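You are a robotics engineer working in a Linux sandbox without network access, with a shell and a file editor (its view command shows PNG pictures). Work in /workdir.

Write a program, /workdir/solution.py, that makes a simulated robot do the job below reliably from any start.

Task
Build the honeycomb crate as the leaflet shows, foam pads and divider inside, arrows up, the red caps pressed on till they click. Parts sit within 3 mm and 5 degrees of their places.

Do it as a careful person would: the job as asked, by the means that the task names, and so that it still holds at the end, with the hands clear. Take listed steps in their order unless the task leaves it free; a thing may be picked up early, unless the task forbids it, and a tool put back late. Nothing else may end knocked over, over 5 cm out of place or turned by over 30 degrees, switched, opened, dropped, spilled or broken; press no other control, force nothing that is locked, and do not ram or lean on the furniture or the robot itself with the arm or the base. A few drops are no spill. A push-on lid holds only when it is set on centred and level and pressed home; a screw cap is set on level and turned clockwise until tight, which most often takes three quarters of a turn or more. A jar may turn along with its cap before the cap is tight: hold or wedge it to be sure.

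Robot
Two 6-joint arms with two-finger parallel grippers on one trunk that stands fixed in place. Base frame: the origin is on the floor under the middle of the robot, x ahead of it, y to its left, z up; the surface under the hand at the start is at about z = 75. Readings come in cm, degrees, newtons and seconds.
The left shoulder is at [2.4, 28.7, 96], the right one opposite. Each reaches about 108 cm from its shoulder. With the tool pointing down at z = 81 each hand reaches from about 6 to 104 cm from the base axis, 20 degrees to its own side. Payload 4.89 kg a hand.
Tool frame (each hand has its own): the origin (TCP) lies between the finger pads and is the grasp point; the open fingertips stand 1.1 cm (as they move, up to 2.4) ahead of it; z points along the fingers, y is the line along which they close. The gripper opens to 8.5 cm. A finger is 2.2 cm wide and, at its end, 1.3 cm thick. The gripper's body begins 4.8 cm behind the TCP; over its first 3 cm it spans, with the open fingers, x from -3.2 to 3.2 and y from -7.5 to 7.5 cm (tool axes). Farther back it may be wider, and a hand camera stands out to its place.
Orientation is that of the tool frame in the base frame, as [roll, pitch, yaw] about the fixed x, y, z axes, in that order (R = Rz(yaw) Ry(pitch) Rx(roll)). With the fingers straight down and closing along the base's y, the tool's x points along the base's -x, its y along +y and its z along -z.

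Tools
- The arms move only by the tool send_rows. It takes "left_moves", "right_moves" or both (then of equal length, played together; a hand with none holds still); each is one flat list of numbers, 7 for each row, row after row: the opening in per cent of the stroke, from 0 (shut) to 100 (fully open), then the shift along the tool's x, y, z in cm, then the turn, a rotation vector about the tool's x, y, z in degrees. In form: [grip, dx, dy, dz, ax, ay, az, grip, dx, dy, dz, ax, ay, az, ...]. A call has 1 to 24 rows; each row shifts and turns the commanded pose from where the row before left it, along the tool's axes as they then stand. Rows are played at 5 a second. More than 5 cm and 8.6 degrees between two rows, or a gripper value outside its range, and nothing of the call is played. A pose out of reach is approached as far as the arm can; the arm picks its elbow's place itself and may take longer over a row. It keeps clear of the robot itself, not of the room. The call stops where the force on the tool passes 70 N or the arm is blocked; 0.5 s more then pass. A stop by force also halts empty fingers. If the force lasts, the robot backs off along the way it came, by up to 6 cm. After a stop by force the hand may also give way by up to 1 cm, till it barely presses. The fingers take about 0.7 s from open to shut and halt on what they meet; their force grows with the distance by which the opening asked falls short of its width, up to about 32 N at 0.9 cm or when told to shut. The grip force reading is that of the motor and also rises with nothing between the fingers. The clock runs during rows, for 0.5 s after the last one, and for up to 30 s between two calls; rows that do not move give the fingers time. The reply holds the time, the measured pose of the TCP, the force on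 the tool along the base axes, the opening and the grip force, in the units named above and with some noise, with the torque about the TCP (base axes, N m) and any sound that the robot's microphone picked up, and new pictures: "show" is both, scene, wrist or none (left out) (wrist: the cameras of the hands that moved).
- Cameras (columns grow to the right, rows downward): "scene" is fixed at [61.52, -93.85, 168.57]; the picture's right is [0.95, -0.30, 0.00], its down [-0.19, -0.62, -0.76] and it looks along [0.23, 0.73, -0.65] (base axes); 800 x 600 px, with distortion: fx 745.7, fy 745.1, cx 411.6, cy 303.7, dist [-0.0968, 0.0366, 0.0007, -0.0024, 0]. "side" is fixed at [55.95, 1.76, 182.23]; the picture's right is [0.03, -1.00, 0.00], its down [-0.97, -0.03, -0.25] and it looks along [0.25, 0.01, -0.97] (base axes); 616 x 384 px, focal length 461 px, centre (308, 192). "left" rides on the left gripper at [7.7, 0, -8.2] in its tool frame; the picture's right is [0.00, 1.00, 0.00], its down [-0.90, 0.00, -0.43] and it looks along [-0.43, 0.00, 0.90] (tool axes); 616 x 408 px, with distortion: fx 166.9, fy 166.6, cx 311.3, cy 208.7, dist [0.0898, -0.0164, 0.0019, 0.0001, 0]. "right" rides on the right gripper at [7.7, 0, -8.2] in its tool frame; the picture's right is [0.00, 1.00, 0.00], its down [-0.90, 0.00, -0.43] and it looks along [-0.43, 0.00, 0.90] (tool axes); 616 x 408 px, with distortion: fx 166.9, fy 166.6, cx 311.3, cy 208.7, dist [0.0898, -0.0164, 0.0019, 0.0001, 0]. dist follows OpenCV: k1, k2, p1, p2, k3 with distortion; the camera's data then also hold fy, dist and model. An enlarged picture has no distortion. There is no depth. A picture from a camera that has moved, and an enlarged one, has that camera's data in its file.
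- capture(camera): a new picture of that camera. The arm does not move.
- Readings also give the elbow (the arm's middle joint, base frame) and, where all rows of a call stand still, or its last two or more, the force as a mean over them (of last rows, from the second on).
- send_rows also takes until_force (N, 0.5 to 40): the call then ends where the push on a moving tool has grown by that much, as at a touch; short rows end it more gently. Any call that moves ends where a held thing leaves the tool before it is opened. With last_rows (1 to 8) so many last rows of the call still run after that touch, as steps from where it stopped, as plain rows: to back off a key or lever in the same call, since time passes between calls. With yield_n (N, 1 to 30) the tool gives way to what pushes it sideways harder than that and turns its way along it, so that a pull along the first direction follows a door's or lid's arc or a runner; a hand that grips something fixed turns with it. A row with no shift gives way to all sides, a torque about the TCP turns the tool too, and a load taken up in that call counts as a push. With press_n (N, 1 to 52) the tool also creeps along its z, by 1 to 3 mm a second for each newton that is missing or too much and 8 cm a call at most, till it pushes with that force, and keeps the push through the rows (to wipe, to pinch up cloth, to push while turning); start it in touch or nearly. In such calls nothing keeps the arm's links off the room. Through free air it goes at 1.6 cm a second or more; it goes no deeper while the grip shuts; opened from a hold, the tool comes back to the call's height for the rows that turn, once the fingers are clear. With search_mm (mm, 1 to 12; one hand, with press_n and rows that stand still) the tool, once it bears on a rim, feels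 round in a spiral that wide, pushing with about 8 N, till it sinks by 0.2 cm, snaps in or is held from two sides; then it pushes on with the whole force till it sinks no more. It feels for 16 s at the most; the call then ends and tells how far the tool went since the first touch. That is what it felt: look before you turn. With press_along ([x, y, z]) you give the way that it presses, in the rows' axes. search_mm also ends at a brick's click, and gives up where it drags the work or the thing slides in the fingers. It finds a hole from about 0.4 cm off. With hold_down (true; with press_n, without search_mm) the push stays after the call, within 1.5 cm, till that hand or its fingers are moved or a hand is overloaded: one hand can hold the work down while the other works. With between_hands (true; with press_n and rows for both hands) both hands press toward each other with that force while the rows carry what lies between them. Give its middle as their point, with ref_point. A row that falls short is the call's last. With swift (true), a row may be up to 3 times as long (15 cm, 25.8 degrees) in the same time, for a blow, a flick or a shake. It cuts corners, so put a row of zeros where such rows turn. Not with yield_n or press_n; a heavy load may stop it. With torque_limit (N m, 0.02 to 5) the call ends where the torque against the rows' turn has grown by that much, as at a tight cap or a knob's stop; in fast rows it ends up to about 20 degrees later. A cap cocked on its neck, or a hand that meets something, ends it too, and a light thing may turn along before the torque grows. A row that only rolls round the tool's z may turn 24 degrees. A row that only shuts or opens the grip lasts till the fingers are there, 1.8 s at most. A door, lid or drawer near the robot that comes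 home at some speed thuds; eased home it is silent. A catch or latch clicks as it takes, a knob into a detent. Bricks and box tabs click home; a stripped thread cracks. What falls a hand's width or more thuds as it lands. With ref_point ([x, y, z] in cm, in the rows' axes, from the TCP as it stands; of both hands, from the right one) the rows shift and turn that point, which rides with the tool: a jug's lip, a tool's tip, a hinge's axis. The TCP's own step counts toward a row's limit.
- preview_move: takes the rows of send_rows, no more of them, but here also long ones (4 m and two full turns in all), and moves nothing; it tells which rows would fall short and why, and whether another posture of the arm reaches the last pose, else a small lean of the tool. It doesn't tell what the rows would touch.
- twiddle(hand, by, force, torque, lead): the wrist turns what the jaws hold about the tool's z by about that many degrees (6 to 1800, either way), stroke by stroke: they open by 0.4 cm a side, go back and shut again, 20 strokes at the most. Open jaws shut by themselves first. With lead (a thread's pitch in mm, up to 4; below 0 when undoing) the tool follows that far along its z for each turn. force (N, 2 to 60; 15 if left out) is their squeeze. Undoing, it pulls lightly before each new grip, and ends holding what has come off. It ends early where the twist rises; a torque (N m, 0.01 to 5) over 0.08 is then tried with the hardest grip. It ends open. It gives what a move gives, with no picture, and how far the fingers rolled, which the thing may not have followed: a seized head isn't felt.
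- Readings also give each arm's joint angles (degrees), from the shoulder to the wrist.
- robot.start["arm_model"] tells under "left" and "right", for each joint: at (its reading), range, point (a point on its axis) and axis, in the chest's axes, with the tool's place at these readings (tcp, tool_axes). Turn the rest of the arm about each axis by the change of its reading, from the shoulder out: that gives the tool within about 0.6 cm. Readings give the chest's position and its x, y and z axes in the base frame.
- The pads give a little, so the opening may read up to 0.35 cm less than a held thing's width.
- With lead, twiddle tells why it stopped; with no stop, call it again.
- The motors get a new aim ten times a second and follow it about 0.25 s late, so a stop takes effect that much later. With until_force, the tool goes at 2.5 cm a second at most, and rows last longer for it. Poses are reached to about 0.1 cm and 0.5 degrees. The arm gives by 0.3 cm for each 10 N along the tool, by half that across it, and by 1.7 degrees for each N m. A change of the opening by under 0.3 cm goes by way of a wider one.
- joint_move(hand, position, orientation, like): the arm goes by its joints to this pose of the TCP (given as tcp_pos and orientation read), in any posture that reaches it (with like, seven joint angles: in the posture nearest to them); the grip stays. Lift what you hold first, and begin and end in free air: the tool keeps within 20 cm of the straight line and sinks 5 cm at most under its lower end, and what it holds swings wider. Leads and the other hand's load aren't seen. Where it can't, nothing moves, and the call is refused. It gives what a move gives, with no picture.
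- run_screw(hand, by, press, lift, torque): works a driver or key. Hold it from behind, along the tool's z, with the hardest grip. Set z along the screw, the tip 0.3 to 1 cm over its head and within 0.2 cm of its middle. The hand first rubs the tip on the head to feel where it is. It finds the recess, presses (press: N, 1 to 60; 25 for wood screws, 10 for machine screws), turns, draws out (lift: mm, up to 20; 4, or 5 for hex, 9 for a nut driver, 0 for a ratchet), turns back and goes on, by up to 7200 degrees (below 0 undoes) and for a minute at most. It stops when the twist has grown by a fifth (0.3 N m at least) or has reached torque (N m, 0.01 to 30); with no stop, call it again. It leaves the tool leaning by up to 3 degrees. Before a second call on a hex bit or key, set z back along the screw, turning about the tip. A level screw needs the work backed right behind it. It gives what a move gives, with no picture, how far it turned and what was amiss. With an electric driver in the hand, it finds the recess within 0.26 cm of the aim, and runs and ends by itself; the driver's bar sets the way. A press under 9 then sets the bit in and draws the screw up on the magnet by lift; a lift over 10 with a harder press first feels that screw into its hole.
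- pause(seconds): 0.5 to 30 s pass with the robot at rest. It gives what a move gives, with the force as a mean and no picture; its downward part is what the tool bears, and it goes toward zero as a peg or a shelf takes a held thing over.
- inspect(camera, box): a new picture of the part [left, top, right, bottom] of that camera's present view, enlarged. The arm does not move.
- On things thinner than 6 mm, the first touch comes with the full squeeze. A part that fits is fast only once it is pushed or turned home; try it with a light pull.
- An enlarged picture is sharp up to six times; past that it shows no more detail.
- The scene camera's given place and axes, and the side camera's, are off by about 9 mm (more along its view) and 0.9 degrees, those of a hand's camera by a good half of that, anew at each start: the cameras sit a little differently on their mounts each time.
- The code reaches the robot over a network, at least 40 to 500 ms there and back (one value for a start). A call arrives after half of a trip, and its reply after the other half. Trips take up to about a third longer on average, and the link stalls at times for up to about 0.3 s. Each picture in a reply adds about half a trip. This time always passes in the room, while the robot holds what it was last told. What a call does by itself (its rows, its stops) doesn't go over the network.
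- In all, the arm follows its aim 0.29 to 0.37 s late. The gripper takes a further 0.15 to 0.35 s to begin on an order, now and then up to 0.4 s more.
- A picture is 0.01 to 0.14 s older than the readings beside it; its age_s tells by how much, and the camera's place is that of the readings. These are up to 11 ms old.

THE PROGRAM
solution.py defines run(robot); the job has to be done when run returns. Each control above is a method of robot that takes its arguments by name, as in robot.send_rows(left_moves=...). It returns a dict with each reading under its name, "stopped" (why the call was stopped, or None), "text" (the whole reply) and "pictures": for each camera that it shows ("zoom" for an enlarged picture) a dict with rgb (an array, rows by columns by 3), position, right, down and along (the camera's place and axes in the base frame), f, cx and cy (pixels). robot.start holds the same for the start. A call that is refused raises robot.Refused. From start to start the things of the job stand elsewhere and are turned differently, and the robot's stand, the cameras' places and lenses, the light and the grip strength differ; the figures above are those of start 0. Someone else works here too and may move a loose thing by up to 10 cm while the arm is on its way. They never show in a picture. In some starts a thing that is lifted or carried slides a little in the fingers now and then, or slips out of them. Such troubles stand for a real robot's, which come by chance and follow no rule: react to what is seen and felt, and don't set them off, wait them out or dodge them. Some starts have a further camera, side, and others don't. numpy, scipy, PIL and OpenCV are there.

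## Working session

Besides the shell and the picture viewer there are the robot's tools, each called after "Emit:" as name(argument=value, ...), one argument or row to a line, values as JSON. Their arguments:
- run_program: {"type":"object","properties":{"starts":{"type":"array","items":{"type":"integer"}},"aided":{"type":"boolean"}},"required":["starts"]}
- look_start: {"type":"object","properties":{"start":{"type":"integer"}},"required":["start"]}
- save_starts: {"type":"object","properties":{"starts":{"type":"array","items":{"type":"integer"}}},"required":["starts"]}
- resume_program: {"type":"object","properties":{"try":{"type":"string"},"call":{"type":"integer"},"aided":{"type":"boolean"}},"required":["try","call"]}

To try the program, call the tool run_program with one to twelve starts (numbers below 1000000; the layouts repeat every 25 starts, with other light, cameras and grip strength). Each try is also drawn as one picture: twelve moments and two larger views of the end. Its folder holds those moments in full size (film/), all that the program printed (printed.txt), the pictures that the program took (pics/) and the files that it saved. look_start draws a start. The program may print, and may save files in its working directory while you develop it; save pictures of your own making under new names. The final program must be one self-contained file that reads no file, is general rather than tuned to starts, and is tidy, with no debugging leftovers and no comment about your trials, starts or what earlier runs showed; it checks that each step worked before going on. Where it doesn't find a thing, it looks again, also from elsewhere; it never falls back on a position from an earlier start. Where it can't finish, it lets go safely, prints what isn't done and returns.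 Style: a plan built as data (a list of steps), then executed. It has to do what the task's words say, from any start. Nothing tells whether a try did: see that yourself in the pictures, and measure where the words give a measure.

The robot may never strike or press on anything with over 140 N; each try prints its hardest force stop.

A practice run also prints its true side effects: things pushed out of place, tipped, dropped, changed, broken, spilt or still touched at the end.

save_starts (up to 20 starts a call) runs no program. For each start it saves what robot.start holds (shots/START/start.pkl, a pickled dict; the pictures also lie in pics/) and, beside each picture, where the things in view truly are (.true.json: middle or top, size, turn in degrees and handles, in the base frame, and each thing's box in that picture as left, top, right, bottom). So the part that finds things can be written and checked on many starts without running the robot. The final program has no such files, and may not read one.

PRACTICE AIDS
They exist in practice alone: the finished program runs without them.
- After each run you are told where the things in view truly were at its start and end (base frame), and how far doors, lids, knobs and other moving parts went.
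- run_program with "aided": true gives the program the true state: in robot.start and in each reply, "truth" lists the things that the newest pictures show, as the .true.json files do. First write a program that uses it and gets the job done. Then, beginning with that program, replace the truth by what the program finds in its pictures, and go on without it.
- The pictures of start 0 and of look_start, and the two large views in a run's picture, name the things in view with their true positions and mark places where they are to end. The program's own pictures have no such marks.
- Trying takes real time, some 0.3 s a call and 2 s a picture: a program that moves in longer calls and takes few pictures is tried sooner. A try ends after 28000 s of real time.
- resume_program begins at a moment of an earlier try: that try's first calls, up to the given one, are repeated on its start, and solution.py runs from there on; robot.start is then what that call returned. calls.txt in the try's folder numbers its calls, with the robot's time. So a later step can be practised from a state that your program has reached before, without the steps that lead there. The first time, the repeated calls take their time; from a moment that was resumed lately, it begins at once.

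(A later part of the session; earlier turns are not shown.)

```bash
cd /workdir; ls runs/063_start350 runs/063_start350/pics | head -80; cat runs/063_start350/printed.txt; cat src/c_vision.py
```

```text
runs/063_start350:
calls.txt
film
film.png
pics
printed.txt
solution.py

runs/063_start350/pics:
000_left.json
000_left.png
000_right.json
000_right.png
000_scene.json
000_scene.png
000_side.json
000_side.png
005_zoom.json
005_zoom.png
008_zoom.json
008_zoom.png
010_zoom.json
010_zoom.png
013_zoom.json
013_zoom.png
015_zoom.json
015_zoom.png
018_zoom.json
018_zoom.png
020_zoom.json
020_zoom.png
023_zoom.json
023_zoom.png
027_zoom.json
027_zoom.png
029_zoom.json
029_zoom.png
032_zoom.json
032_zoom.png
034_zoom.json
034_zoom.png
037_zoom.json
037_zoom.png
040_zoom.json
040_zoom.png
045_zoom.json
045_zoom.png
049_zoom.json
049_zoom.png
052_zoom.json
052_zoom.png
054_zoom.json
054_zoom.png
057_zoom.json
057_zoom.png
059_zoom.json
059_zoom.png
062_zoom.json
062_zoom.png
064_zoom.json
064_zoom.png
070_zoom.json
070_zoom.png
074_zoom.json
074_zoom.png
076_zoom.json
076_zoom.png
079_zoom.json
079_zoom.png
083_zoom.json
083_zoom.png
087_zoom.json
087_zoom.png
089_zoom.json
089_zoom.png
091_zoom.json
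091_zoom.png
095_zoom.json
095_zoom.png
097_zoom.json
Stopped: not found on the bench: post. Not done: find the parts; lay a foam pad; lay a foam pad; bring the caps within reach; set a corner post; set a corner post; set a corner post; set a corner post; stand the divider; look over the crate; slide in a long wall; slide in a long wall; look over the crate; slide in a short wall; slide in a short wall; look over the crate; put on the lid; press on a cap; press on a cap; press on a cap; press on a cap; look over the crate
# ---------------------------------------------------------------- pictures

DIRECTIONS = 8              # edges are sorted by so many directions
COARSE = 4                  # pixels to a cell of the map of what is in the way


@dataclass
class Camera:
    """A hand camera: how it sits on its mount, and the colour that it gives to grey."""
    error: np.ndarray = field(default_factory=lambda: np.zeros(6))
    balance: np.ndarray = field(default_factory=lambda: np.ones(3, np.float32))

    def adapt(self, rgb):
        pixels = rgb.reshape(-1, 3).astype(np.float32)
        high, low = pixels.max(1), pixels.min(1)
        grey = np.median(pixels[(high > 50) & (high < 235) & (low > 0.68 * high)], axis=0)
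        self.balance = grey.mean() / grey


class View:
    """An undistorted picture, with the pose of the hand that took it."""

    def __init__(self, picture, camera, tool, body):
        self.camera, self.tool, self.body = camera, tool, body
        self.rgb = picture['rgb'].astype(np.float32) * camera.balance / 255
        self.focal, self.centre = float(picture['f']), (float(picture['cx']), float(picture['cy']))
        self.size = self.rgb.shape[1::-1]
        self.colours, self.distances = {}, {}

    @property
    def pose(self):
        return self.tool @ CAMERA @ twist(self.camera.error)

    def project(self, points, pose=None):
        local = apply(inv(self.pose if pose is None else pose), points)
        return local[:, :2] / np.maximum(local[:, 2:], 0.1) * self.focal + self.centre

    @cached_property
    def tones(self):
        return cv2.GaussianBlur(self.rgb, (0, 0), 0.8)

    @cached_property
    def slopes(self):
        eased = np.sqrt(self.tones + 0.01)
        return [cv2.Sobel(eased, cv2.CV_32F, *order) / 8 for order in ((1, 0), (0, 1))]

    @cached_property
    def faint(self):
        """The weakest slope that counts as an edge rather than as grain."""
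        return max(0.004, 3.5 * float(np.percentile(np.hypot(*self.slopes).mean(2), 30)))

    def colour(self, name):
        if name not in self.colours:
            smooth = cv2.GaussianBlur(self.rgb, (0, 0), 1.0)
            hue, strength, value = cv2.split(cv2.cvtColor(smooth, cv2.COLOR_RGB2HSV))
            self.colours[name] = {
                'card': (hue > 13) & (hue < 56) & (strength > 0.3),
                'red': ((hue < 13) | (hue > 335)) & (strength > 0.4) & (value > 0.08),
                'blue': (hue > 195) & (hue < 270) & (strength > 0.22),
                'pale': (strength < 0.55) & (value > 0.12)}[name]
        return self.colours[name]

    def bordering(self, colour):
        return cv2.dilate(self.colour(colour).astype(np.uint8), np.ones((7, 7))) > 0

    def edge_distances(self, colour):
        """For each direction, how far each pixel is from an edge that borders on the colour."""
        if colour not in self.distances:
            dx, dy = self.slopes
            channel = (dx ** 2 + dy ** 2).argmax(2)[..., None]
            dx, dy = (np.take_along_axis(d, channel, 2)[..., 0] for d in (dx, dy))
            scale = 100 / self.faint
            edges = cv2.Canny((dx * scale).astype(np.int16), (dy * scale).astype(np.int16),
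                              100, 180, L2gradient=True) > 0
            edges &= self.bordering(colour)
            direction = np.arctan2(dx, -dy) * DIRECTIONS / math.pi
            maps = []
            for index in range(DIRECTIONS):
                off = np.abs((direction - index + DIRECTIONS / 2) % DIRECTIONS - DIRECTIONS / 2)
                maps.append(cv2.distanceTransform((~(edges & (off < 1))).astype(np.uint8),
                                                  cv2.DIST_L2, 5))
            self.distances[colour] = np.array(maps).clip(max=1000)
        return self.distances[colour]

    def segments(self, colour):
        """Rays to both ends of the longest straight edges that border on the colour."""
        found = [cv2.createLineSegmentDetector().detect(np.uint8(255 * channel.clip(0, 1)))[0]
                 for channel in cv2.split(self.rgb)[::2]]
        found = [np.zeros((0, 1, 4))] + [lines for lines in found if lines is not None]
        ends = np.concatenate(found).reshape(-1, 2, 2)
        column, row = ends.mean(1).astype(int).clip(0, np.subtract(self.size, 1)).T
        ends = ends[self.bordering(colour)[row, column]]
        ends = ends[np.argsort(-np.linalg.norm(ends[:, 0] - ends[:, 1], axis=1))[:150]]
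        rays = np.dstack([(ends - self.centre) / self.focal, np.ones((len(ends), 2))])
        return rays @ self.pose[:3, :3].T

    def cross(self, other, colour):
        """The ends in space of this view's straight edges, were they any of the other view's."""
        rays, (first, second) = self.segments(colour), other.segments(colour).swapaxes(0, 1)
        normals, baseline = unit(np.cross(first, second)), (other.pose - self.pose)[:3, 3]
        rates = np.einsum('nk,mek->nme', normals, rays) + 1e-9
        depths = (normals @ baseline)[:, None, None] / rates
        ends = depths[..., None] * rays
        middles = ends.mean(2) - baseline
        within = (np.cross(first[:, None], middles) * np.cross(middles, second[:, None])).sum(2) > 0
        return ends[within & (depths > 0).all(2)] + self.pose[:3, 3]

    def free_depth(self, others):
        """How far the camera sees, pixel by pixel, before the robot or the other boxes."""
        columns, rows = (math.ceil(length / COARSE) for length in self.size)
        pixels = (np.mgrid[:rows, :columns].reshape(2, -1).T[:, ::-1] + 0.5) * COARSE
        rays = np.c_[(pixels - self.centre) / self.focal, np.ones(len(pixels))]
        boxes = Boxes.join([self.body, *others]).at(inv(self.pose))
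        depth = boxes.first_hits(np.zeros(3), rays).clip(max=1e4).reshape(rows, columns)
        depth = cv2.erode(depth.astype(np.float32), np.ones((3, 3)))
        depth = depth.repeat(COARSE, 0).repeat(COARSE, 1)[:self.size[1], :self.size[0]]
        return np.pad(depth[4:-4, 4:-4], 4, constant_values=-1)

    def nearest_edges(self, pixels, normals, reach):
        """The offset along each normal of the likeliest edge within reach, or nan."""
        steps = np.arange(-reach - 2, reach + 2.1, 0.5)
        profile = 0
        for aside in (-2, -1, 0, 1, 2):
            start = pixels + aside * normals[:, ::-1] * (1, -1)
            spots = (start[:, None] + normals[:, None] * steps[:, None]).astype(np.float32)
            profile = profile + cv2.remap(self.tones, spots, None, cv2.INTER_LINEAR,
                                          borderMode=cv2.BORDER_REPLICATE) / 5
        slope = gaussian_filter1d(profile, 1.0, axis=1, order=1) ** 2
        slope = np.sqrt((slope / (profile.mean(1, keepdims=True) + 0.01)).mean(2))
        before, here, after = slope[:, :-2], slope[:, 1:-1], slope[:, 2:]
        peak = (here >= before) & (here > after) & (here > 0.6 * self.faint)
        peak &= np.abs(steps[1:-1]) <= reach
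        merit = peak * np.sqrt(here) * np.exp(-(steps[1:-1] / reach) ** 2)
        best = np.arange(len(pixels)), merit.argmax(1)
        bend = np.minimum(before[best] - 2 * here[best] + after[best], -1e-9)
        offset = steps[1:-1][best[1]] + 0.25 * (before[best] - after[best]) / bend
        return np.where(peak[best], offset, np.nan)


# ---------------------------------------------------------------- fitting shapes to pictures

@dataclass
class Fit:
    shape: Shape
    pose: np.ndarray
    count: int              # points on edges that are in view
    edges: float            # share of these that the pictures show
    colour: float           # share of the surface in view that has the right colour

    def merit(self):
        return self.count * (self.edges - 0.55 + 0.3 * (self.colour - 0.7))

    def beats(self, other, margin):
        return self.merit() - other.merit() > margin * (self.count + other.count) / 2

    @property
    def good(self):
        return self.edges > 0.55 and self.colour > 0.45

    @property
    def likely(self):
        return self.good and self.edges > self.shape.proof[0] - 0.14

    @property
    def sure(self):
        return self.edges > self.shape.proof[0] and self.colour > self.shape.proof[1]


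class Matcher:
    """Compares poses of one shape with some views, in which the other boxes may hide it."""

    def __init__(self, shape, views, others=()):
        self.shape, self.views = shape, views
        self.depths = [view.free_depth(others) for view in views]

    @staticmethod
    def turned(local, vectors):
        rows = local[:, :3, :3].swapaxes(0, 1).reshape(-1, 3)
        return (rows @ vectors.T.astype(np.float32)).reshape(3, len(local), len(vectors))

    def sight(self, view, free, local, points):
        """Pixel numbers, rays and visibility of the points, for each pose in the camera's frame."""
        x, y, z = self.turned(local, points) + local[:, :3, 3].T[..., None]
        depth = np.maximum(z, 1)
        x, y = x / depth, y / depth
        u, v = ((slope * view.focal + (centre + 0.5)).clip(0, size - 1).astype(np.int32)
                for slope, centre, size in zip((x, y), view.centre, view.size))
        pixel = v * view.size[0] + u
        return pixel, (x, y, depth), (z > 1) & (depth < free.take(pixel) + 0.5)

    @staticmethod
    def facing(local, points, normals, margin=0.0):
        eyes = -np.einsum('nji,nj->ni', local[:, :3, :3], local[:, :3, 3])
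        return eyes @ normals.T.astype(np.float32) > np.float32((points * normals).sum(1) + margin)

    def contours(self, local, some):
        shape = self.shape
        margin = 0.2 * np.linalg.norm(local[:, :3, 3], axis=1)[:, None] * shape.drawn[some]
        left = self.facing(local, shape.points[some], shape.left[some], margin)
        right = self.facing(local, shape.points[some], shape.right[some], margin)
        return (left ^ right) | (left & right & shape.sharp[some])

    def colour_share(self, poses):
        shape, right, count = self.shape, 0.0, 2.0
        for view, free in zip(self.views, self.depths):
            local = (inv(view.pose) @ poses).astype(np.float32)
            for colour, points, normals in shape.coats:
                pixel, _, seen = self.sight(view, free, local, points)
                seen &= self.facing(local, points, normals)
                right = right + (seen & view.colour(colour).take(pixel)).sum(1)
                count = count + seen.sum(1)
            if shape.halo is not None:
                blue = view.tones[..., 2]
                own = (seen * blue.take(pixel)).sum(1) / (seen.sum(1) + 1e-6)
                pixel, _, seen = self.sight(view, free, local, shape.halo)
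                seen &= own[:, None] > 0
                right = right + (seen & (blue.take(pixel) < 0.85 * own[:, None])).sum(1)
                count = count + seen.sum(1)
        return right / count

    def contrast(self, pose):
        """How much darker the shape's marks are, at this pose, than the points beside them."""
        dark, light, normals = self.shape.marks
        ratios = []
        for view, free in zip(self.views, self.depths):
            local = (inv(view.pose) @ pose)[None].astype(np.float32)
            (a, _, seen), (b, _, also) = (self.sight(view, free, local, at) for at in (dark, light))
            seen &= also & self.facing(local, dark, normals, 0.25 * np.linalg.norm(local[0, :3, 3]))
            red = view.tones[..., 0] + 0.02
            ratios += list(np.log(red.take(b[seen]) / red.take(a[seen])))
        return sum(ratios) / (len(ratios) + 2)

    def right_way(self, fit, doubt=0.0):
        """The fit, turned over if the marks speak for that; in doubt a part stands upright."""
        if self.shape.marks is None:
            return fit
        other = self.shape.tipped(fit.pose, 180)
        evidence = self.contrast(other) - self.contrast(fit.pose) - 0.2 * fit.pose[2, 2]
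        return self.judge(other) if evidence > doubt else fit

    def edge_share(self, poses, tolerance, some):
        shape, near, count = self.shape, 0.0, 1e-6
        for view, free in zip(self.views, self.depths):
            local = (inv(view.pose) @ poses).astype(np.float32)
            pixel, (x, y, z), seen = self.sight(view, free, local, shape.points[some])
            contour = self.contours(local, some)
            seen &= contour
            dx, dy, dz = self.turned(local, shape.along[some])
            direction = np.rint(np.arctan2(dy - y * dz, dx - x * dz) * (DIRECTIONS / math.pi))
            layer = direction.astype(np.int32) & (DIRECTIONS - 1)
            off = view.edge_distances(shape.colour).take(layer * free.size + pixel)
            near = near + (seen / (1 + (off / (1 + float(tolerance) * view.focal / z)) ** 2)).sum(1)
            count = count + 0.15 * contour.sum(1) + 0.85 * seen.sum(1)
        return near / count

    def rate(self, poses, tolerance, some=slice(400)):
        batches = np.array_split(poses, 1 + len(poses) // 300)
        return np.concatenate([self.edge_share(batch, tolerance, some)
                               + 0.5 * self.colour_share(batch) for batch in batches])

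    def search(self, pose, pivot, spread, tries=1500):
        """The best rated pose within the spread of shifts and turns about the pivot frame."""
        spread = np.asarray(spread, float)
        grain = np.r_[1, 1, 1, np.full(3, 57 / self.shape.radius)] * (spread > 0)
        free = spread > 0
        first = np.clip((np.prod(spread[free] / grain[free]) / tries) ** (1 / free.sum()), 0.08, 1)

        def poses(steps):
            return pivot @ twist(steps) @ inv(pivot) @ pose

        flock = RANDOM.uniform(-1, 1, (tries, 6)) * spread
        flock[:tries // 5] *= RANDOM.uniform(0, 0.3, (tries // 5, 1))
        for tolerance in np.geomspace(first, 0.03, 7):
            order = np.argsort(-self.rate(poses(flock), tolerance))
            flock = flock[order[:40]]
            a, b, c = (flock[RANDOM.integers(len(flock), size=240)] for _ in range(3))
            jitter = RANDOM.normal(size=a.shape) * RANDOM.uniform(0, 1, (240, 1)) * tolerance
            young = a + RANDOM.uniform(0, 0.7, (240, 1)) * (b - c) + jitter * grain
            flock = np.r_[flock, young.clip(-spread, spread)]
        return poses(flock[0])

    def matches(self, view, free, pose, reach):
        """The shape's points in view, the edges found for them and the normals of these."""
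        shape = self.shape
        local = (inv(view.pose) @ pose)[None].astype(np.float32)
        seen = self.sight(view, free, local, shape.points)[2][0] & self.contours(local, ...)[0]
        seen[seen] = ~shape.hides(inv(local[0])[:3, 3], shape.points[seen])
        points = shape.points[seen]
        pixels = view.project(apply(pose, points))
        along = view.project(apply(pose, points + 0.05 * shape.along[seen])) - pixels
        normals = unit(along)[:, ::-1] * (1, -1)
        offsets = view.nearest_edges(pixels, normals, reach) if len(points) else np.zeros(0)
        found = np.isfinite(offsets)
        edges = pixels + normals * offsets[:, None]
        return points[found], edges[found], normals[found], len(points)

    def all_matches(self, pose, reach):
        return [self.matches(view, free, pose, reach)
                for view, free in zip(self.views, self.depths)]

    def misfit(self, matches, pose, cameras=None):
        cameras = cameras or [view.pose for view in self.views]
        return np.concatenate([((view.project(apply(pose, points), camera) - edges) * normals
                                ).sum(1) for view, camera, (points, edges, normals, _)
                               in zip(self.views, cameras, matches)])

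    def polish(self, pose, pivot, spread):
        """Moves the pose onto the nearest edges, to a fraction of a pixel."""
        spread = np.asarray(spread, float)
        basis = np.diag(spread)[spread > 0]

        def moved(amounts):
            return pivot @ twist(amounts @ basis) @ inv(pivot) @ pose

        amounts = np.zeros(len(basis))
        for reach in (4, 3, 2):
            matches = self.all_matches(moved(amounts), reach)
            amounts = least_squares(lambda a: np.r_[self.misfit(matches, moved(a)), a], amounts,
                                    loss='cauchy', f_scale=reach / 3, max_nfev=8).x
        return self.judge(moved(amounts))

    def judge(self, pose):
        matches = self.all_matches(pose, 2)
        close = np.abs(self.misfit(matches, pose)) < 1.6
        count = 4 + sum(match[3] for match in matches)
        return Fit(self.shape, pose, count, close.sum() / count,
                   float(self.colour_share(pose[None])[0]))

    def fit(self, pose, spread, pivot=None, tries=1500):
        """The pose near the given one that the views show; by default it turns on the spot."""
        if pivot is None:
            pivot = shift(*apply(pose, self.shape.middle))
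        return self.polish(self.search(pose, pivot, spread, tries), pivot, spread)

    def shortlist(self, seeds, tolerance, count):
        """The most promising of many poses, the best first."""
        share = np.concatenate([self.colour_share(batch)
                                for batch in np.array_split(seeds, 1 + len(seeds) // 1000)])
        seeds = seeds[np.argsort(-share)[:min(30000, (share > 0.45).sum())]]
        return seeds[np.argsort(-self.rate(seeds, tolerance, slice(120)))[:count]]

    def breed(self, seeds, possible):
        """Lets each of many rough poses climb toward a better one; the best possible come first."""
        grain = np.r_[1, 1, 1, np.full(3, 57 / self.shape.radius)]
        middle = shift(*self.shape.middle)
        for tolerance in (0.7, 0.55, 0.4, 0.3, 0.22, 0.16):
            seeds = seeds[possible(seeds)][:3000] if len(seeds) else seeds
            if not len(seeds):
                break
            steps = RANDOM.normal(size=(len(seeds), 12, 6)) * grain * tolerance
            steps[:, 0] = 0
            young = seeds[:, None] @ middle @ twist(steps) @ inv(middle)
            rates = self.rate(young.reshape(-1, 4, 4), tolerance, slice(160)).reshape(-1, 12)
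            order = np.argsort(-rates.max(1))[:max(100, len(seeds) // 2)]
            seeds = young[order, rates.argmax(1)[order]]
        fits = [self.polish(seed, seed @ middle, grain / 3) for seed in seeds]
        return np.array([fit.pose for fit in sorted(fits, key=Fit.merit, reverse=True)])

    def discover(self, seeds, spread, count):
        """Fits from the first seeds that lie well apart and from look-alikes, the best first."""
        fits = []
        while len(seeds) and len(fits) < count:
            fits.append(self.fit(seeds[0], spread, tries=500))
            apart = self.shape.distances(seeds, seeds[0]) > max(spread[:2])
            seeds = seeds[apart & (self.shape.distances(seeds, fits[-1].pose) > 1.2)]
        best = max(fits, key=Fit.merit, default=None)
        if best and best.good:
            fits += self.look_alikes(best.pose)
        return sorted(map(self.right_way, fits), key=Fit.merit, reverse=True)

    def look_alikes(self, pose):
        """Fits of the poses that share most of their edges with the given one."""
        shape = self.shape
        if shape is POST:
            return [self.fit(other, (0.4, 0.4, 0, 0, 0, 6), pose, 300)
                    for other in pose @ spun(4)[1:]]
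        return [self.fit(pose, (5, 0.2, 0, 0, 0, 2), pose, 500)] if shape in (PAD, *BOARDS) else []


def calibrate(camera, views, base):
    """Finds how the camera sits on its hand from views of the base; returns the base's fit."""
    camera.error = np.zeros(6)
    matchers = [Matcher(BASE, [view]) for view in views]
    fits = [matcher.fit(base, (2.5, 2.5, 2.5, 0, 0, 3), tries=3000) for matcher in matchers]
    fits = [matcher.polish(fit.pose, base, (1, 1, 1, 1, 1, 1))
            for matcher, fit in zip(matchers, fits)]
    matches = [matcher.all_matches(fit.pose, 2)[0] for matcher, fit in zip(matchers, fits)]
    together = Matcher(BASE, views)

    def placed(values):
        return base @ twist([*values[6:9], 0, 0, values[9]])

    def misfit(values):
        cameras = [view.tool @ CAMERA @ twist(values[:6]) for view in views]
        return np.r_[together.misfit(matches, placed(values), cameras), 0.2 * values[:6]]

    values = np.zeros(10)
    for reach in (6, 3, 2, 2):
        values = least_squares(misfit, values, loss='cauchy', f_scale=reach / 2).x
        camera.error = values[:6]
        together = Matcher(BASE, views)
        matches = together.all_matches(placed(values), max(2, reach / 2))
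    return together.judge(placed(values))
```

View /workdir/runs/063_start350/film.png

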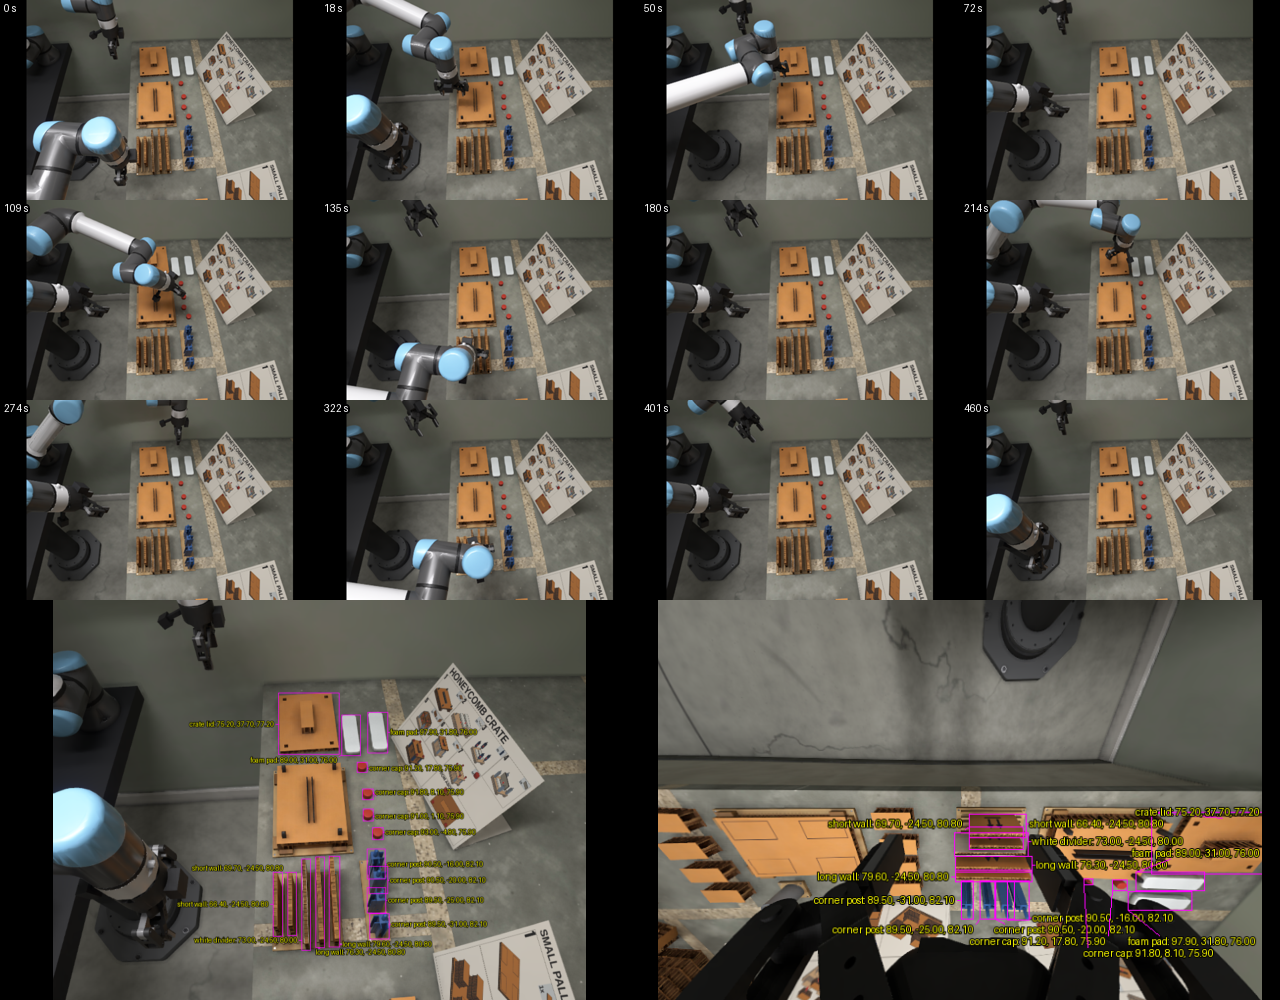

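```bash
cd /workdir; cat src/f_cell.py
```

```text
# ---------------------------------------------------------------- the work cell: ways and looks

BENCH_GUESS = 75.0
TALLEST = 14.0              # no part on the bench stands higher
BENCH_IN_FRONT = 18.5       # from the base to safely past the bench's edge
ROOM_ON_THE_LEFT = 53.7     # from the base to the room's wall
NEXT_JOB = (48, 5), (74, TALLEST)   # from the base to its flat and its tall things, and heights
ROOM_BEHIND = 28.0          # from the base to where the leaflets may stand
ELBOW_ROOM = 2.0            # that a working hand leaves to the one that watches
INLAND = 20.0               # loads are carried this far behind the bench's edge


def around(point, radius, height=0.0):
    """Points that outline a round region."""
    return np.array(barrel((radius, -height / 2), (radius, height / 2), sides=8)) + point


class Passage:
    """The room that one hand has for a move, with or without a load."""

    def __init__(self, hand, obstacles, openings, load=None):
        self.hand, self.obstacles, self.openings, self.load = hand, obstacles, set(openings), load
        self.least_slack = min(-0.4, hand.slack(hand.pose[None])[0] - 0.4)

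    def gaps(self, poses):
        """The distance from all obstacles at each pose; far below zero out of reach."""
        bodies = [self.hand.body(poses, opening) for opening in self.openings]
        if self.load:
            bodies.append(self.load.thing.shape.solids.at(poses @ self.load.hold))
        gaps = np.min([body.gaps(self.obstacles) for body in bodies], axis=0)
        return np.where(self.hand.slack(poses) > self.least_slack, gaps, -99.0)

    def least_gap(self, waypoints):
        legs = [between(a, b, 1.5, 4.0) for a, b in zip(waypoints, waypoints[1:])]
        poses = np.concatenate([waypoints[:1], *legs])
        return self.gaps(poses).min() if self.hand.slack(poses).min() > self.least_slack else -99.0

    def freed(self, pose):
        """The pose lifted till the load is out of its guides."""
        poses = lifted(np.arange(3, 14, 0.5)) @ pose
        return poses[np.argmax(self.gaps(poses) > 0.6)]

    def column(self, pose):
        """Poses above one, drawn back where reach runs out, to which the way is straight."""
        heights = np.arange(0, 30, 1.5)
        poses = lifted(heights) @ pose
        lack = (0.8 - self.hand.slack(poses)).clip(0, 8)
        back = unit((self.hand.shoulder - pose[:3, 3]) * (1, 1, 0))
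        poses[:, :3, 3] += np.outer((1.2 * (lack - min(lack[0], 0.5))).clip(0, heights), back)
        gaps = self.gaps(poses)
        tight = np.clip(gaps[0] - 0.3, -50, 0.2)
        passable = np.cumprod(gaps >= tight).astype(bool)
        for index in np.nonzero(passable & (lack > 0))[0]:
            passable[index] = self.least_gap([pose, poses[index]]) >= tight
        return [(end, gap) for end, gap in zip(poses[passable], gaps[passable]) if gap > 0.4]

    def exits(self, pose):
        """Roomier poses in any direction from a tight one, to which the way is no tighter."""
        steps = RANDOM.uniform((-12, -10, 0, -12, -12, -15), (4, 10, 9, 12, 12, 15), (300, 6))
        poses = shift(*pose[:3, 3]) @ twist(steps) @ shift(*-pose[:3, 3]) @ pose
        gaps, tight = self.gaps(poses), np.clip(self.gaps(pose[None])[0] - 0.1, -50, 0.2)
        ends = [poses[index] for index in np.argsort(-gaps)[:60] if gaps[index] > 0.6]
        return itertools.islice((end for end in ends if self.least_gap([pose, end]) >= tight), 5)

    def crossing(self, a, b):
        """The straight way between two poses, on which the wrist does not wind past its stop."""
        middle = midway(a, b)
        first, half, last = self.hand.rolls(np.array([a, middle, b]))
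        return [a, b] if abs(first - last) < 160 else [
            a, middle @ turn(z=(first + last) / 2 - half), b]

    def detour(self, a, b):
        middle = (a[:3, 3] + b[:3, 3]) / 2 + RANDOM.uniform((-22, -12, -3), (3, 12, 14))
        azimuth = heading(middle - self.hand.shoulder) + RANDOM.uniform(-60, 60)
        return [a, shift(*middle) @ leaning(azimuth, RANDOM.uniform(0, 35)), b]

    def route(self, start, goal):
        """Waypoints, if any, that lead up and over to above the goal: low, short and clear."""
        wanted = 2.2 + (0.12 * self.load.thing.shape.radius if self.load else 0)

        def cost(waypoints, gap):
            points = np.array(waypoints)[:, :3, 3]
            length = np.linalg.norm(np.diff(points, axis=0), axis=1).sum()
            return length + 2 * points[:, 2].mean() + 15 * max(0, wanted - gap)

        pairs = [([a, b], min(gap_a, gap_b)) for (a, gap_a), (b, gap_b)
                 in itertools.product(self.column(start), self.column(goal))]
        pairs.sort(key=lambda pair: cost(*pair))
        best, lowest = [], np.inf
        for ends, gap in pairs:
            if cost(ends, gap) >= lowest:
                break
            waypoints = self.crossing(*ends)
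            gap = self.least_gap(waypoints)
            if gap > 0.4 and cost(ends, gap) < lowest:
                best, lowest = waypoints, cost(ends, gap)
        for index in RANDOM.integers(len(pairs), size=150) if pairs and not best else ():
            waypoints = self.detour(*pairs[index][0])
            gap = self.least_gap(waypoints)
            if gap > 0.4 and cost(waypoints, gap) < lowest:
                best, lowest = waypoints, cost(waypoints, gap)
        return best


class Cell:
    """What is known of the bench, and how the hands get about over it and look at it."""

    def __init__(self, robot):
        self.link = Link(robot)
        self.hands = [Hand(self.link, side) for side in ('left', 'right')]
        self.base, self.things, self.fixtures = None, [], []
        self.bench = BENCH_GUESS

    def other(self, hand):
        return self.hands[hand is self.hands[0]]

    def nearer_hand(self, point):
        return min(self.hands, key=lambda hand: np.linalg.norm(hand.shoulder - point))

    def solids(self, *without):
        things = [thing for thing in [self.base, *self.things] if thing and thing not in without]
        return self.fixtures + [thing.boxes for thing in things
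                                if thing.state in ('loose', 'built')]

    def level(self, point):
        """The height of the highest known thing around a point."""
        corners = Boxes.join(self.solids()).corners().reshape(-1, 3)
        return corners[(np.abs(corners - point)[:, :2] < 14).all(1), 2].max(initial=self.bench)

    def floor_under(self, point):
        depth = Boxes.join(self.solids()).first_hits(point, -UP[None])[0]
        return max(self.bench, point[2] - depth)

    def room(self):
        """The bench, what borders on it, and all space that a part not yet found may take."""
        lost = [thing for thing in self.things if thing.state == 'lost']
        charted = self.fixtures and not lost
        spans = [(self.front, 200, -150, 150, 0, self.bench + (0 if charted else TALLEST))]
        for thing in lost:
            x, y, z = thing.middle
            top = min(z + thing.shape.size[2] / 2, self.bench + 22,
                      self.level(thing.middle) + 2 * thing.shape.radius)
            spans += [(x - 12, x + 12, y - 12, y + 12, 0, top)]
        if self.base:
            y = self.base.pose[1, 3]
            spans += [(-50, 200, y + ROOM_ON_THE_LEFT, 150, 0, 200)]
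            spans += [(self.front, 200, -150, y - aside, 0, self.bench + height)
                      for aside, height in NEXT_JOB]
        return Boxes.spanning(*spans)

    @property
    def front(self):
        return self.base.pose[0, 3] - BENCH_IN_FRONT if self.base else 30.0

    @property
    def leaflets(self):
        foot = shift(self.base.pose[0, 3] + ROOM_BEHIND, self.base.pose[1, 3], self.bench)
        return Boxes.spanning((0, 30, -90, 28, 0, 40)).at(foot @ turn(y=20))

    def passage(self, hand, *openings):
        other = self.other(hand)
        obstacles = [self.room(), other.boxes, *other.burden(other.pose), *self.solids()]
        return Passage(hand, Boxes.join(obstacles), [round(hand.opening, 1), *openings], hand.load)

    def prospect(self, hand, thing, openings, load=None):
        """The room that a hand will have to work on a thing, while the other hand watches."""
        watcher = self.other(hand)
        body = watcher.boxes_at(self.lookout(watcher), WIDE)
        obstacles = [self.room(), Boxes(body.frames, body.half + ELBOW_ROOM)]
        return Passage(hand, Boxes.join(obstacles + self.solids(thing)), openings, load)

    def over_base(self, point):
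        return (np.abs(apply(inv(self.base.pose), point)[:2]) < BASE.size[:2] / 2).all()

    def inland_route(self, passage, goal):
        """Waypoints, if any, that keep a load back from the edge over which it could fall."""
        start, load = passage.hand.pose, passage.load

        def behind(pose):
            lack = self.front + INLAND - apply(pose @ load.hold, load.thing.shape.middle)[0]
            return [shift(lack) @ pose] if lack > 4 else []

        if not load or np.linalg.norm((goal - start)[:2, 3]) < 10:
            return []
        low = shift(z=1.5) @ start
        way, room = [low, *behind(low)], min(2, passage.gaps(low[None])[0])
        if len(way) < 2 or passage.least_gap(way) < max(0.6, room - 0.1):
            way = []
        for stop in [*behind(goal), goal]:
            leg = passage.route(way[-1] if way else start, stop)
            if not leg:
                return []
            way += leg
        return way

    def travel(self, hand, goal, opening=WIDE):
        """Takes the hand to a pose; empty fingers take the opening on the way."""
        opening = hand.grip if hand.load else opening
        if max(difference(hand.pose, goal)) < 0.7 and hand.grip == opening:
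            return
        passage = self.passage(hand, *[] if hand.load else [opening])
        waypoints = self.inland_route(passage, goal) or passage.route(hand.pose, goal)
        if not waypoints and passage.column(goal):
            end = next((end for end in passage.exits(hand.pose) if passage.route(end, goal)), None)
            if end is not None:
                hand.feel(end, force=10)
                waypoints = passage.route(hand.pose, goal)
        if not waypoints:
            raise Blocked(f'there is no free way for the {hand.side} hand')
        hand.grip = opening
        if hand.move(*waypoints):
            raise Blocked(f'the {hand.side} hand was stopped on its way')
        if difference(waypoints[-1], goal)[0] > 0.1 and hand.feel(goal, force=10):
            hand.feel(shift(z=1.5) @ hand.pose, force=20)

    def park(self, hand):
        self.travel(hand, shift(52, 32 * hand.sign, self.bench + 33) @ leaning(0, 0))

    def park_empty_hands(self):
        """Tries each hand twice, as one may be in the way of the other."""
        for hand in self.hands * 2:
            if not hand.load:
                with suppress(Blocked):
                    self.park(hand)

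    def lookout(self, hand):
        """A pose well back on the hand's own side, with its camera on the crate."""
        crate = apply(self.base.home, (0, 0, WALL_HEIGHT))
        return viewpoint(crate, -45 * hand.sign, 35, 46, above=3)

    def watch(self, hand):
        self.travel(hand, self.lookout(hand))

    def picture(self, hand, points):
        return hand.picture(points, Boxes.join([arm.boxes for arm in self.hands]))

    def look(self, point, radius, count):
        hand = self.nearer_hand(point)
        self.watch(self.other(hand))
        return self.survey(hand, point, radius, count)

    def survey(self, hand, point, radius, count):
        """Views of a region from sides that differ as much as reach and the way of sight allow."""
        near = max(19.0, 1.6 * radius)
        poses = np.array([viewpoint(point, azimuth, tilt, distance)
                          for azimuth in range(-120, 121, 20) for tilt in (0, 12, 24, 36, 46)
                          for distance in (near, near + 6, near + 13)])
        room = self.passage(hand, WIDE).gaps(poses), hand.body(poses, WIDE).gaps(self.leaflets)
        poses = poses[np.min([*room, hand.slack(poses)], axis=0) > 2.5]
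        eyes = (poses @ CAMERA)[:, :3, 3]
        rays = unit(eyes - point)
        spots = around(point + UP, radius / 2)[::2]
        solids = Boxes.join([self.other(hand).boxes, *self.solids()])
        merit = np.array([(solids.first_hits(eye, spots - eye) > 1).mean() for eye in eyes])
        merit += rays[:, 2] - 0.012 * np.linalg.norm(eyes - point, axis=1)
        merit += RANDOM.uniform(0, 0.05, len(eyes))
        novelty, views = np.full(len(eyes), 0.55), []
        region = around(point, radius, min(radius, 12))
        for _ in range(min(count + 3, len(poses))):
            best = np.argmax(merit + novelty)
            novelty = np.minimum(novelty, np.linalg.norm(rays - rays[best], axis=1))
            merit[best] = -9
            try:
                self.travel(hand, poses[best])
            except Trouble:
                continue
            views.append(self.picture(hand, region))
            if len(views) == count:
                break
        if len(views) < 2:
            views += [self.picture(arm, region) for arm in self.hands]
        return views


# ---------------------------------------------------------------- finding the parts

STATIONS = [(10, 30), (17, 3), (-2, -28), (13, -27), (22, 30), (0, 22), (6, -20), (5, -38)]


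def resting(shape, centre, extent, floor, step):
    """Poses of a shape that stands on the floor, on a grid around the centre."""
    xs, ys = (np.arange(-half, half + step, step) for half in extent)
    count = 1 if shape is CAP else round(6.3 * shape.radius / shape.turns / step / 1.3)
    count = 12 if shape is POST else count
    yaws = np.arange(count) * 360 / shape.turns / count
    x, y, yaw = (grid.ravel() for grid in np.meshgrid(xs + centre[0], ys + centre[1], yaws))
    return twist(np.c_[x, y, 0 * x + floor, 0 * x, 0 * x, yaw]).astype(np.float32)


class Finder(Cell):
    """Finds the base and the parts, at the start and whenever one has gone astray."""

    def glimpse_base(self):
        """The hand whose camera first sees the base, and roughly where that is."""
        for ahead, aside, hand in itertools.product((72, 55), (8, 30), self.hands):
            spot = np.array([ahead, aside * hand.sign, self.bench])
            self.travel(hand, viewpoint(spot, 0, 12, 40))
            matcher = Matcher(BASE, [self.picture(hand, np.zeros((0, 3)))])
            seeds = resting(BASE, spot, (25, 40), self.bench + DECK_HEIGHT, 1.5)
            fits = matcher.discover(matcher.shortlist(seeds, 0.7, 500), (2, 2, 2, 0, 0, 8), 4)
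            if fits and fits[0].sure:
                return hand, fits[0].pose @ turn(z=180 * (fits[0].pose[1, 0] < 0))
            self.park(hand)
        raise Trouble('the base is not to be seen')

    def calibrate_on(self, hand, base):
        stations = [(0, 25, 24, 20, 0), (-75, 28, 24, 20, 9), (-95, 0, 24, 20, -9),
                    (-30, -12, 27, 20, 0), (0, 3, 22, 30, 12), (75, 0, 24, 20, 0),
                    (60, 18, 25, 20, -8), (-45, 35, 50, -5, 0)]
        deck = apply(base, block(-14, 14, -10.7, 10.7, -1, 1))
        views = []
        for azimuth, tilt, distance, above, aside in stations:
            pose = viewpoint(base[:3, 3], azimuth * hand.sign, tilt, distance, above)
            with suppress(Trouble):
                self.travel(hand, pose @ shift(y=aside * hand.sign))
                views.append(self.picture(hand, deck))
        self.park(hand)
        if len(views) < 5:
            raise Trouble(f'the {hand.side} hand cannot get a good look at the base')
        return calibrate(hand.camera, views, base)

    def find_base(self):
        """Finds the base, and calibrates both cameras on it till they agree."""
        for hand in self.hands:
            self.park(hand)
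        for _ in range(3):
            hand, rough = self.glimpse_base()
            first = self.calibrate_on(hand, rough)
            second = self.calibrate_on(self.other(hand), first.pose)
            apart, _ = difference(first.pose, second.pose)
            if min(first.edges, second.edges) > 0.7 and apart < 0.3:
                pose = midway(first.pose, second.pose)
                self.base, self.bench = Thing(BASE, pose, pose, 'built'), pose[2, 3] - DECK_HEIGHT
                return
        raise Trouble('the two cameras do not agree on where the base is')

    def vacant(self, shape, poses, overlap=0.4):
        """At which of the poses the shape leaves room for the known parts, lean as these may.

        A loose cap counts against other caps only, as anything heavier would knock it aside.
        """
        known = [(thing.shape.core if thing.state == 'built' else thing.shape.foot).at(thing.pose)
                 for thing in [self.base, *self.things] if thing.state == 'built'
                 or thing.state == 'loose' and (thing.shape is not CAP or shape is CAP)]
        return shape.core.at(poses).gaps(Boxes.join(known), far=0.0) > -overlap

    def spot(self, shape, views, centre):
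        """Yields fits of parts of a shape, not yet known, that stand upright around the centre."""
        held_up = shape in STANDING
        step = {LID: 1.5, PAD: 1.2, POST: 0.9}.get(shape, 0.7)
        spread = (step * 1.3, step * 1.3, 0, 0, 0, {CAP: 0, POST: 25}.get(shape, 8))
        seeds = resting(shape, centre, (17, 15), self.bench + held_up * HOLDER_HEIGHT, step)
        seeds = Matcher(shape, views, self.solids()).shortlist(seeds, step / 2, 4000)
        while len(seeds):
            matcher = Matcher(shape, views, self.solids())
            seeds = matcher.shortlist(seeds[self.vacant(shape, seeds)], step / 2, 4000)
            fits = [fit for fit in matcher.discover(seeds, spread, 4)
                    if fit.good and self.vacant(shape, fit.pose)[0]]
            if not fits:
                return
            yield fits[0]

    def stations(self):
        """Points to look at, which together cover the bench on both sides of the base."""
        return [self.base.pose[:3, 3] + (x, y, 2 - DECK_HEIGHT) for x, y in STATIONS]

    def could_rest(self, fit):
        """Whether a part would stay as the fit has it: lying on the bench, or touching another."""
        shape = fit.shape
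        points = apply(fit.pose, shape.vertices)
        floor = min(points[:, 2].min(), self.bench + HOLDER_HEIGHT)
        feet = points[points[:, 2] < max(floor, self.bench) + 0.4] - apply(fit.pose, shape.middle)
        lies = ((feet @ spun(8)[:, :3, 0].T).max(0, initial=-1) > 0).all()
        return lies or shape.solids.at(fit.pose).gaps(Boxes.join(self.solids()))[0] < 0.3

    def credit(self, fit):
        return fit.merit() - 0.2 * fit.count * (not self.could_rest(fit))

    def laid_flat(self, shape, pose):
        """The pose tipped onto the nearest of the part's sides, on whatever is below it."""
        middle, axis = apply(pose, shape.middle), pose[:3, np.abs(pose[2, :3]).argmax()]
        tipping = unit(np.cross(axis, UP * axis[2])) * math.degrees(math.acos(min(1, abs(axis[2]))))
        pose = shift(*middle) @ turn(*tipping) @ shift(*-middle) @ pose
        return shift(z=self.floor_under(middle) - apply(pose, shape.vertices)[:, 2].min()) @ pose

    def scrutinise(self, fit):
        """The fit again, from closer views of its own."""
        shape = fit.shape
        views = self.look(apply(fit.pose, shape.middle), shape.radius + 3, 3)
        matcher = Matcher(shape, views, self.solids())
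        swing = min(30, 50 / shape.radius)
        free = matcher.fit(fit.pose, (0.8, 0.8, 0.8, swing, swing, swing), tries=3000)
        flat = matcher.fit(self.laid_flat(shape, free.pose), (1.2, 1.2, 0, 0, 0, swing))
        level = matcher.fit(fit.pose, (0.8, 0.8, 0, 0, 0, swing / 2))
        doubts = (flat, 0), (level, 0.05 * (tilt_of(fit.pose) > 0.1)), (free, 0.05)
        fit, _ = max(doubts, key=lambda pair: self.credit(pair[0]) - pair[1] * pair[0].count)
        return matcher.right_way(max([fit, *matcher.look_alikes(fit.pose)], key=Fit.merit))

    def find_parts(self, needed):
        """Looks over the bench till all the needed parts are found."""
        def missing(shape):
            return needed.count(shape) - sum(thing.shape is shape for thing in self.things)

        for point in self.stations() * 2:
            if not any(map(missing, needed)):
                break
            views = self.look(point, 18, 4)
            for shape in (LID, PAD, CAP, POST, LONG_WALL, DIVIDER, SHORT_WALL):
                if shape is SHORT_WALL and missing(LONG_WALL) + missing(DIVIDER):
                    continue
                for fit in itertools.islice(self.spot(shape, views, point), missing(shape)):
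                    if fit.likely and (not fit.sure or fit.pose[2, 2] < 0):
                        fit = self.scrutinise(fit)
                    if not (fit.sure and self.vacant(shape, fit.pose)[0]):
                        break
                    self.things.append(Thing(shape, fit.pose, shape.upright(fit.pose)))
        lacking = sorted({shape.name for shape in needed if missing(shape)})
        if lacking:
            raise Trouble(f'not found on the bench: {", ".join(lacking)}')
        self.add_fixtures()

    def add_fixtures(self):
        """Notes the holder and the rack, which lie under the posts and the boards."""
        for thing in self.things:
            if thing.shape is POST:
                spans = (-3, 3, -3, 3, -HOLDER_HEIGHT, 0), (-0.5, 0.5, -0.5, 0.5, 0, PEG_HEIGHT)
            elif thing.shape in BOARDS:
                spans = [(-11, 11, -2, 2, -HOLDER_HEIGHT, 0)]
                spans += [(-9, 9, 0.7 * side, 1.2 * side, 0, RACK_HEIGHT) for side in (1, -1)]
            else:
                continue
            self.fixtures.append(Boxes.spanning(*spans).at(thing.home))

    def strewn(self, shape, centre, count):
        """Random poses in which a part may have come down on what stands around the centre."""
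        cells = np.mgrid[-80:80, -80:80].reshape(2, -1).T * 0.5
        eye = np.r_[centre[:2], 1e4]
        rays = np.c_[cells, np.full(len(cells), self.bench - eye[2])]
        depth = Boxes.join(self.solids()).first_hits(eye, rays).clip(max=1)
        relief = (eye[2] + depth * rays[:, 2]).reshape(160, 160).astype(np.float32)
        sides = twist([[0, 0, 0, x, y, 0] for x, y in
                       ((0, 0), (0, 0), (180, 0), (90, 0), (-90, 0), (0, 90), (0, -90))])
        points = np.r_[shape.points[:50], shape.coats[0][1][:24]] - shape.middle
        size, batches = 10000, []
        for _ in range(count // size):
            tilt = unit(RANDOM.normal(size=(size, 2))) * 60 * RANDOM.uniform(size=(size, 1)) ** 2
            spot = RANDOM.uniform(-1, 1, (size, 6)) * (17, 17, 0, 0, 0, 180)
            poses = twist(spot) @ twist(np.pad(tilt, ((0, 0), (3, 1))))
            poses = (poses @ RANDOM.choice(sides, size)).astype(np.float32)
            x, y, z = Matcher.turned(poses, points) + poses[:, :3, 3].T[..., None]
            lifts = np.sort(relief[(2 * x + 80).astype(int), (2 * y + 80).astype(int)] - z)
            poses[:, 2, 3] = lifts[np.arange(size), -RANDOM.choice((1, 2, 6), size)]
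            batches.append(shift(*centre[:2]) @ poses @ shift(*-shape.middle))
        return np.concatenate(batches).astype(np.float32)

    def stray_edges(self, shape, views, centre):
        """Frames along straight edges that the views agree on and that no known thing has."""
        ends = np.concatenate([one.cross(two, shape.colour)
                               for one, two in itertools.permutations(views, 2)])
        spans = ends[:, 1] - ends[:, 0]
        lengths = np.linalg.norm(spans, axis=1)
        usable = (3 < lengths) & (lengths < 2 * shape.radius) & (ends[..., 2] > self.bench).all(1)
        usable &= (np.abs(ends - centre) < 22).all((1, 2))
        frames = framed(ends[usable].mean(1), unit(spans[usable]))
        probes = Boxes.spanning((0,) * 6).at(frames)
        frames = frames[probes.gaps(Boxes.join(self.solids()), far=1.0) > 0.3]
        stick = (-1.8, 1.8, -0.01, 0.01, -0.01, 0.01)
        matcher = Matcher(Shape('edge', shape.colour, [block(*stick)], [stick], 0.3), views,
                          self.solids())
        return frames[np.argsort(-matcher.edge_share(frames, 0.05, ...))[:100]]

    def trace(self, thing, views, centre):
        """The fit of a lost part that lies in any way around the centre; or None."""
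        shape = thing.shape
        matcher = Matcher(shape, views, self.solids())
        spread = (1, 1, 1, *[min(30, 70 / shape.radius)] * 3)
        hints = [thing.pose, thing.home]
        if thing.place is not None:
            hints.append(self.base.pose @ thing.place)
        fits = [matcher.fit(hint, spread) for hint in hints]
        if not any(fit.sure and self.could_rest(fit) and self.vacant(shape, fit.pose)[0]
                   for fit in fits):
            for seeds in (self.strewn(shape, centre, 300000),
                          shape.laid_along(self.stray_edges(shape, views, centre), 3000)):
                seeds = matcher.shortlist(seeds, 0.5, 5000)
                seeds = matcher.breed(seeds, lambda poses: self.vacant(shape, poses, 0.7))
                fits += matcher.discover(seeds, spread, 5)
            fits += itertools.islice(self.spot(shape, views, centre), 1)
        fits = [fit for fit in fits if fit.good and self.vacant(shape, fit.pose)[0]]
        return max(fits, key=self.credit, default=None)

    def audit(self, views):
        """Notes which of the loose parts in view have been knocked askew, or knocked away."""
        for thing in self.things:
            if thing.state != 'loose' or thing.shape is CAP:
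                continue
            matcher = Matcher(thing.shape, views, self.solids(thing))
            fit = matcher.judge(thing.pose)
            standing = thing.shape in STANDING and tilt_of(thing.pose) < 20
            if standing and fit.count > 100 and not fit.sure:
                spread = (2, 0.3, 0.2, 16, 1, 2)
                spread = (0.3, 0.3, 0.3, 20, 20, 10) if thing.shape is POST else spread
                askew = matcher.fit(thing.pose, spread, thing.pose, 3000)
                if askew.edges > 0.45 and askew.beats(fit, 0.12):
                    fit, thing.pose = askew, askew.pose
            if fit.count > 150 and fit.edges < 0.55:
                thing.state = 'lost'

    def relocate(self, thing):
        """Looks for a part that has been moved or dropped, first where it was last."""
        shape, last = thing.shape, thing.middle
        last[2] = self.floor_under(last + 40 * UP) + 2
        stations = sorted(self.stations(), key=lambda point: np.linalg.norm(point - last))
        for point in [last, last, *stations[:5]]:
            views = self.look(point, 16, 4)
            self.audit(views)
            fit = self.trace(thing, views, point)
            fit = fit and fit.likely and self.scrutinise(fit)
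            if fit and fit.sure and self.vacant(shape, fit.pose)[0]:
                thing.pose = shape.upright(fit.pose) if shape in (PAD, DIVIDER) else fit.pose
                thing.state = 'loose'
                return self.audit(views)
        raise Trouble(f'the {shape.name} is not to be found', 4)
```

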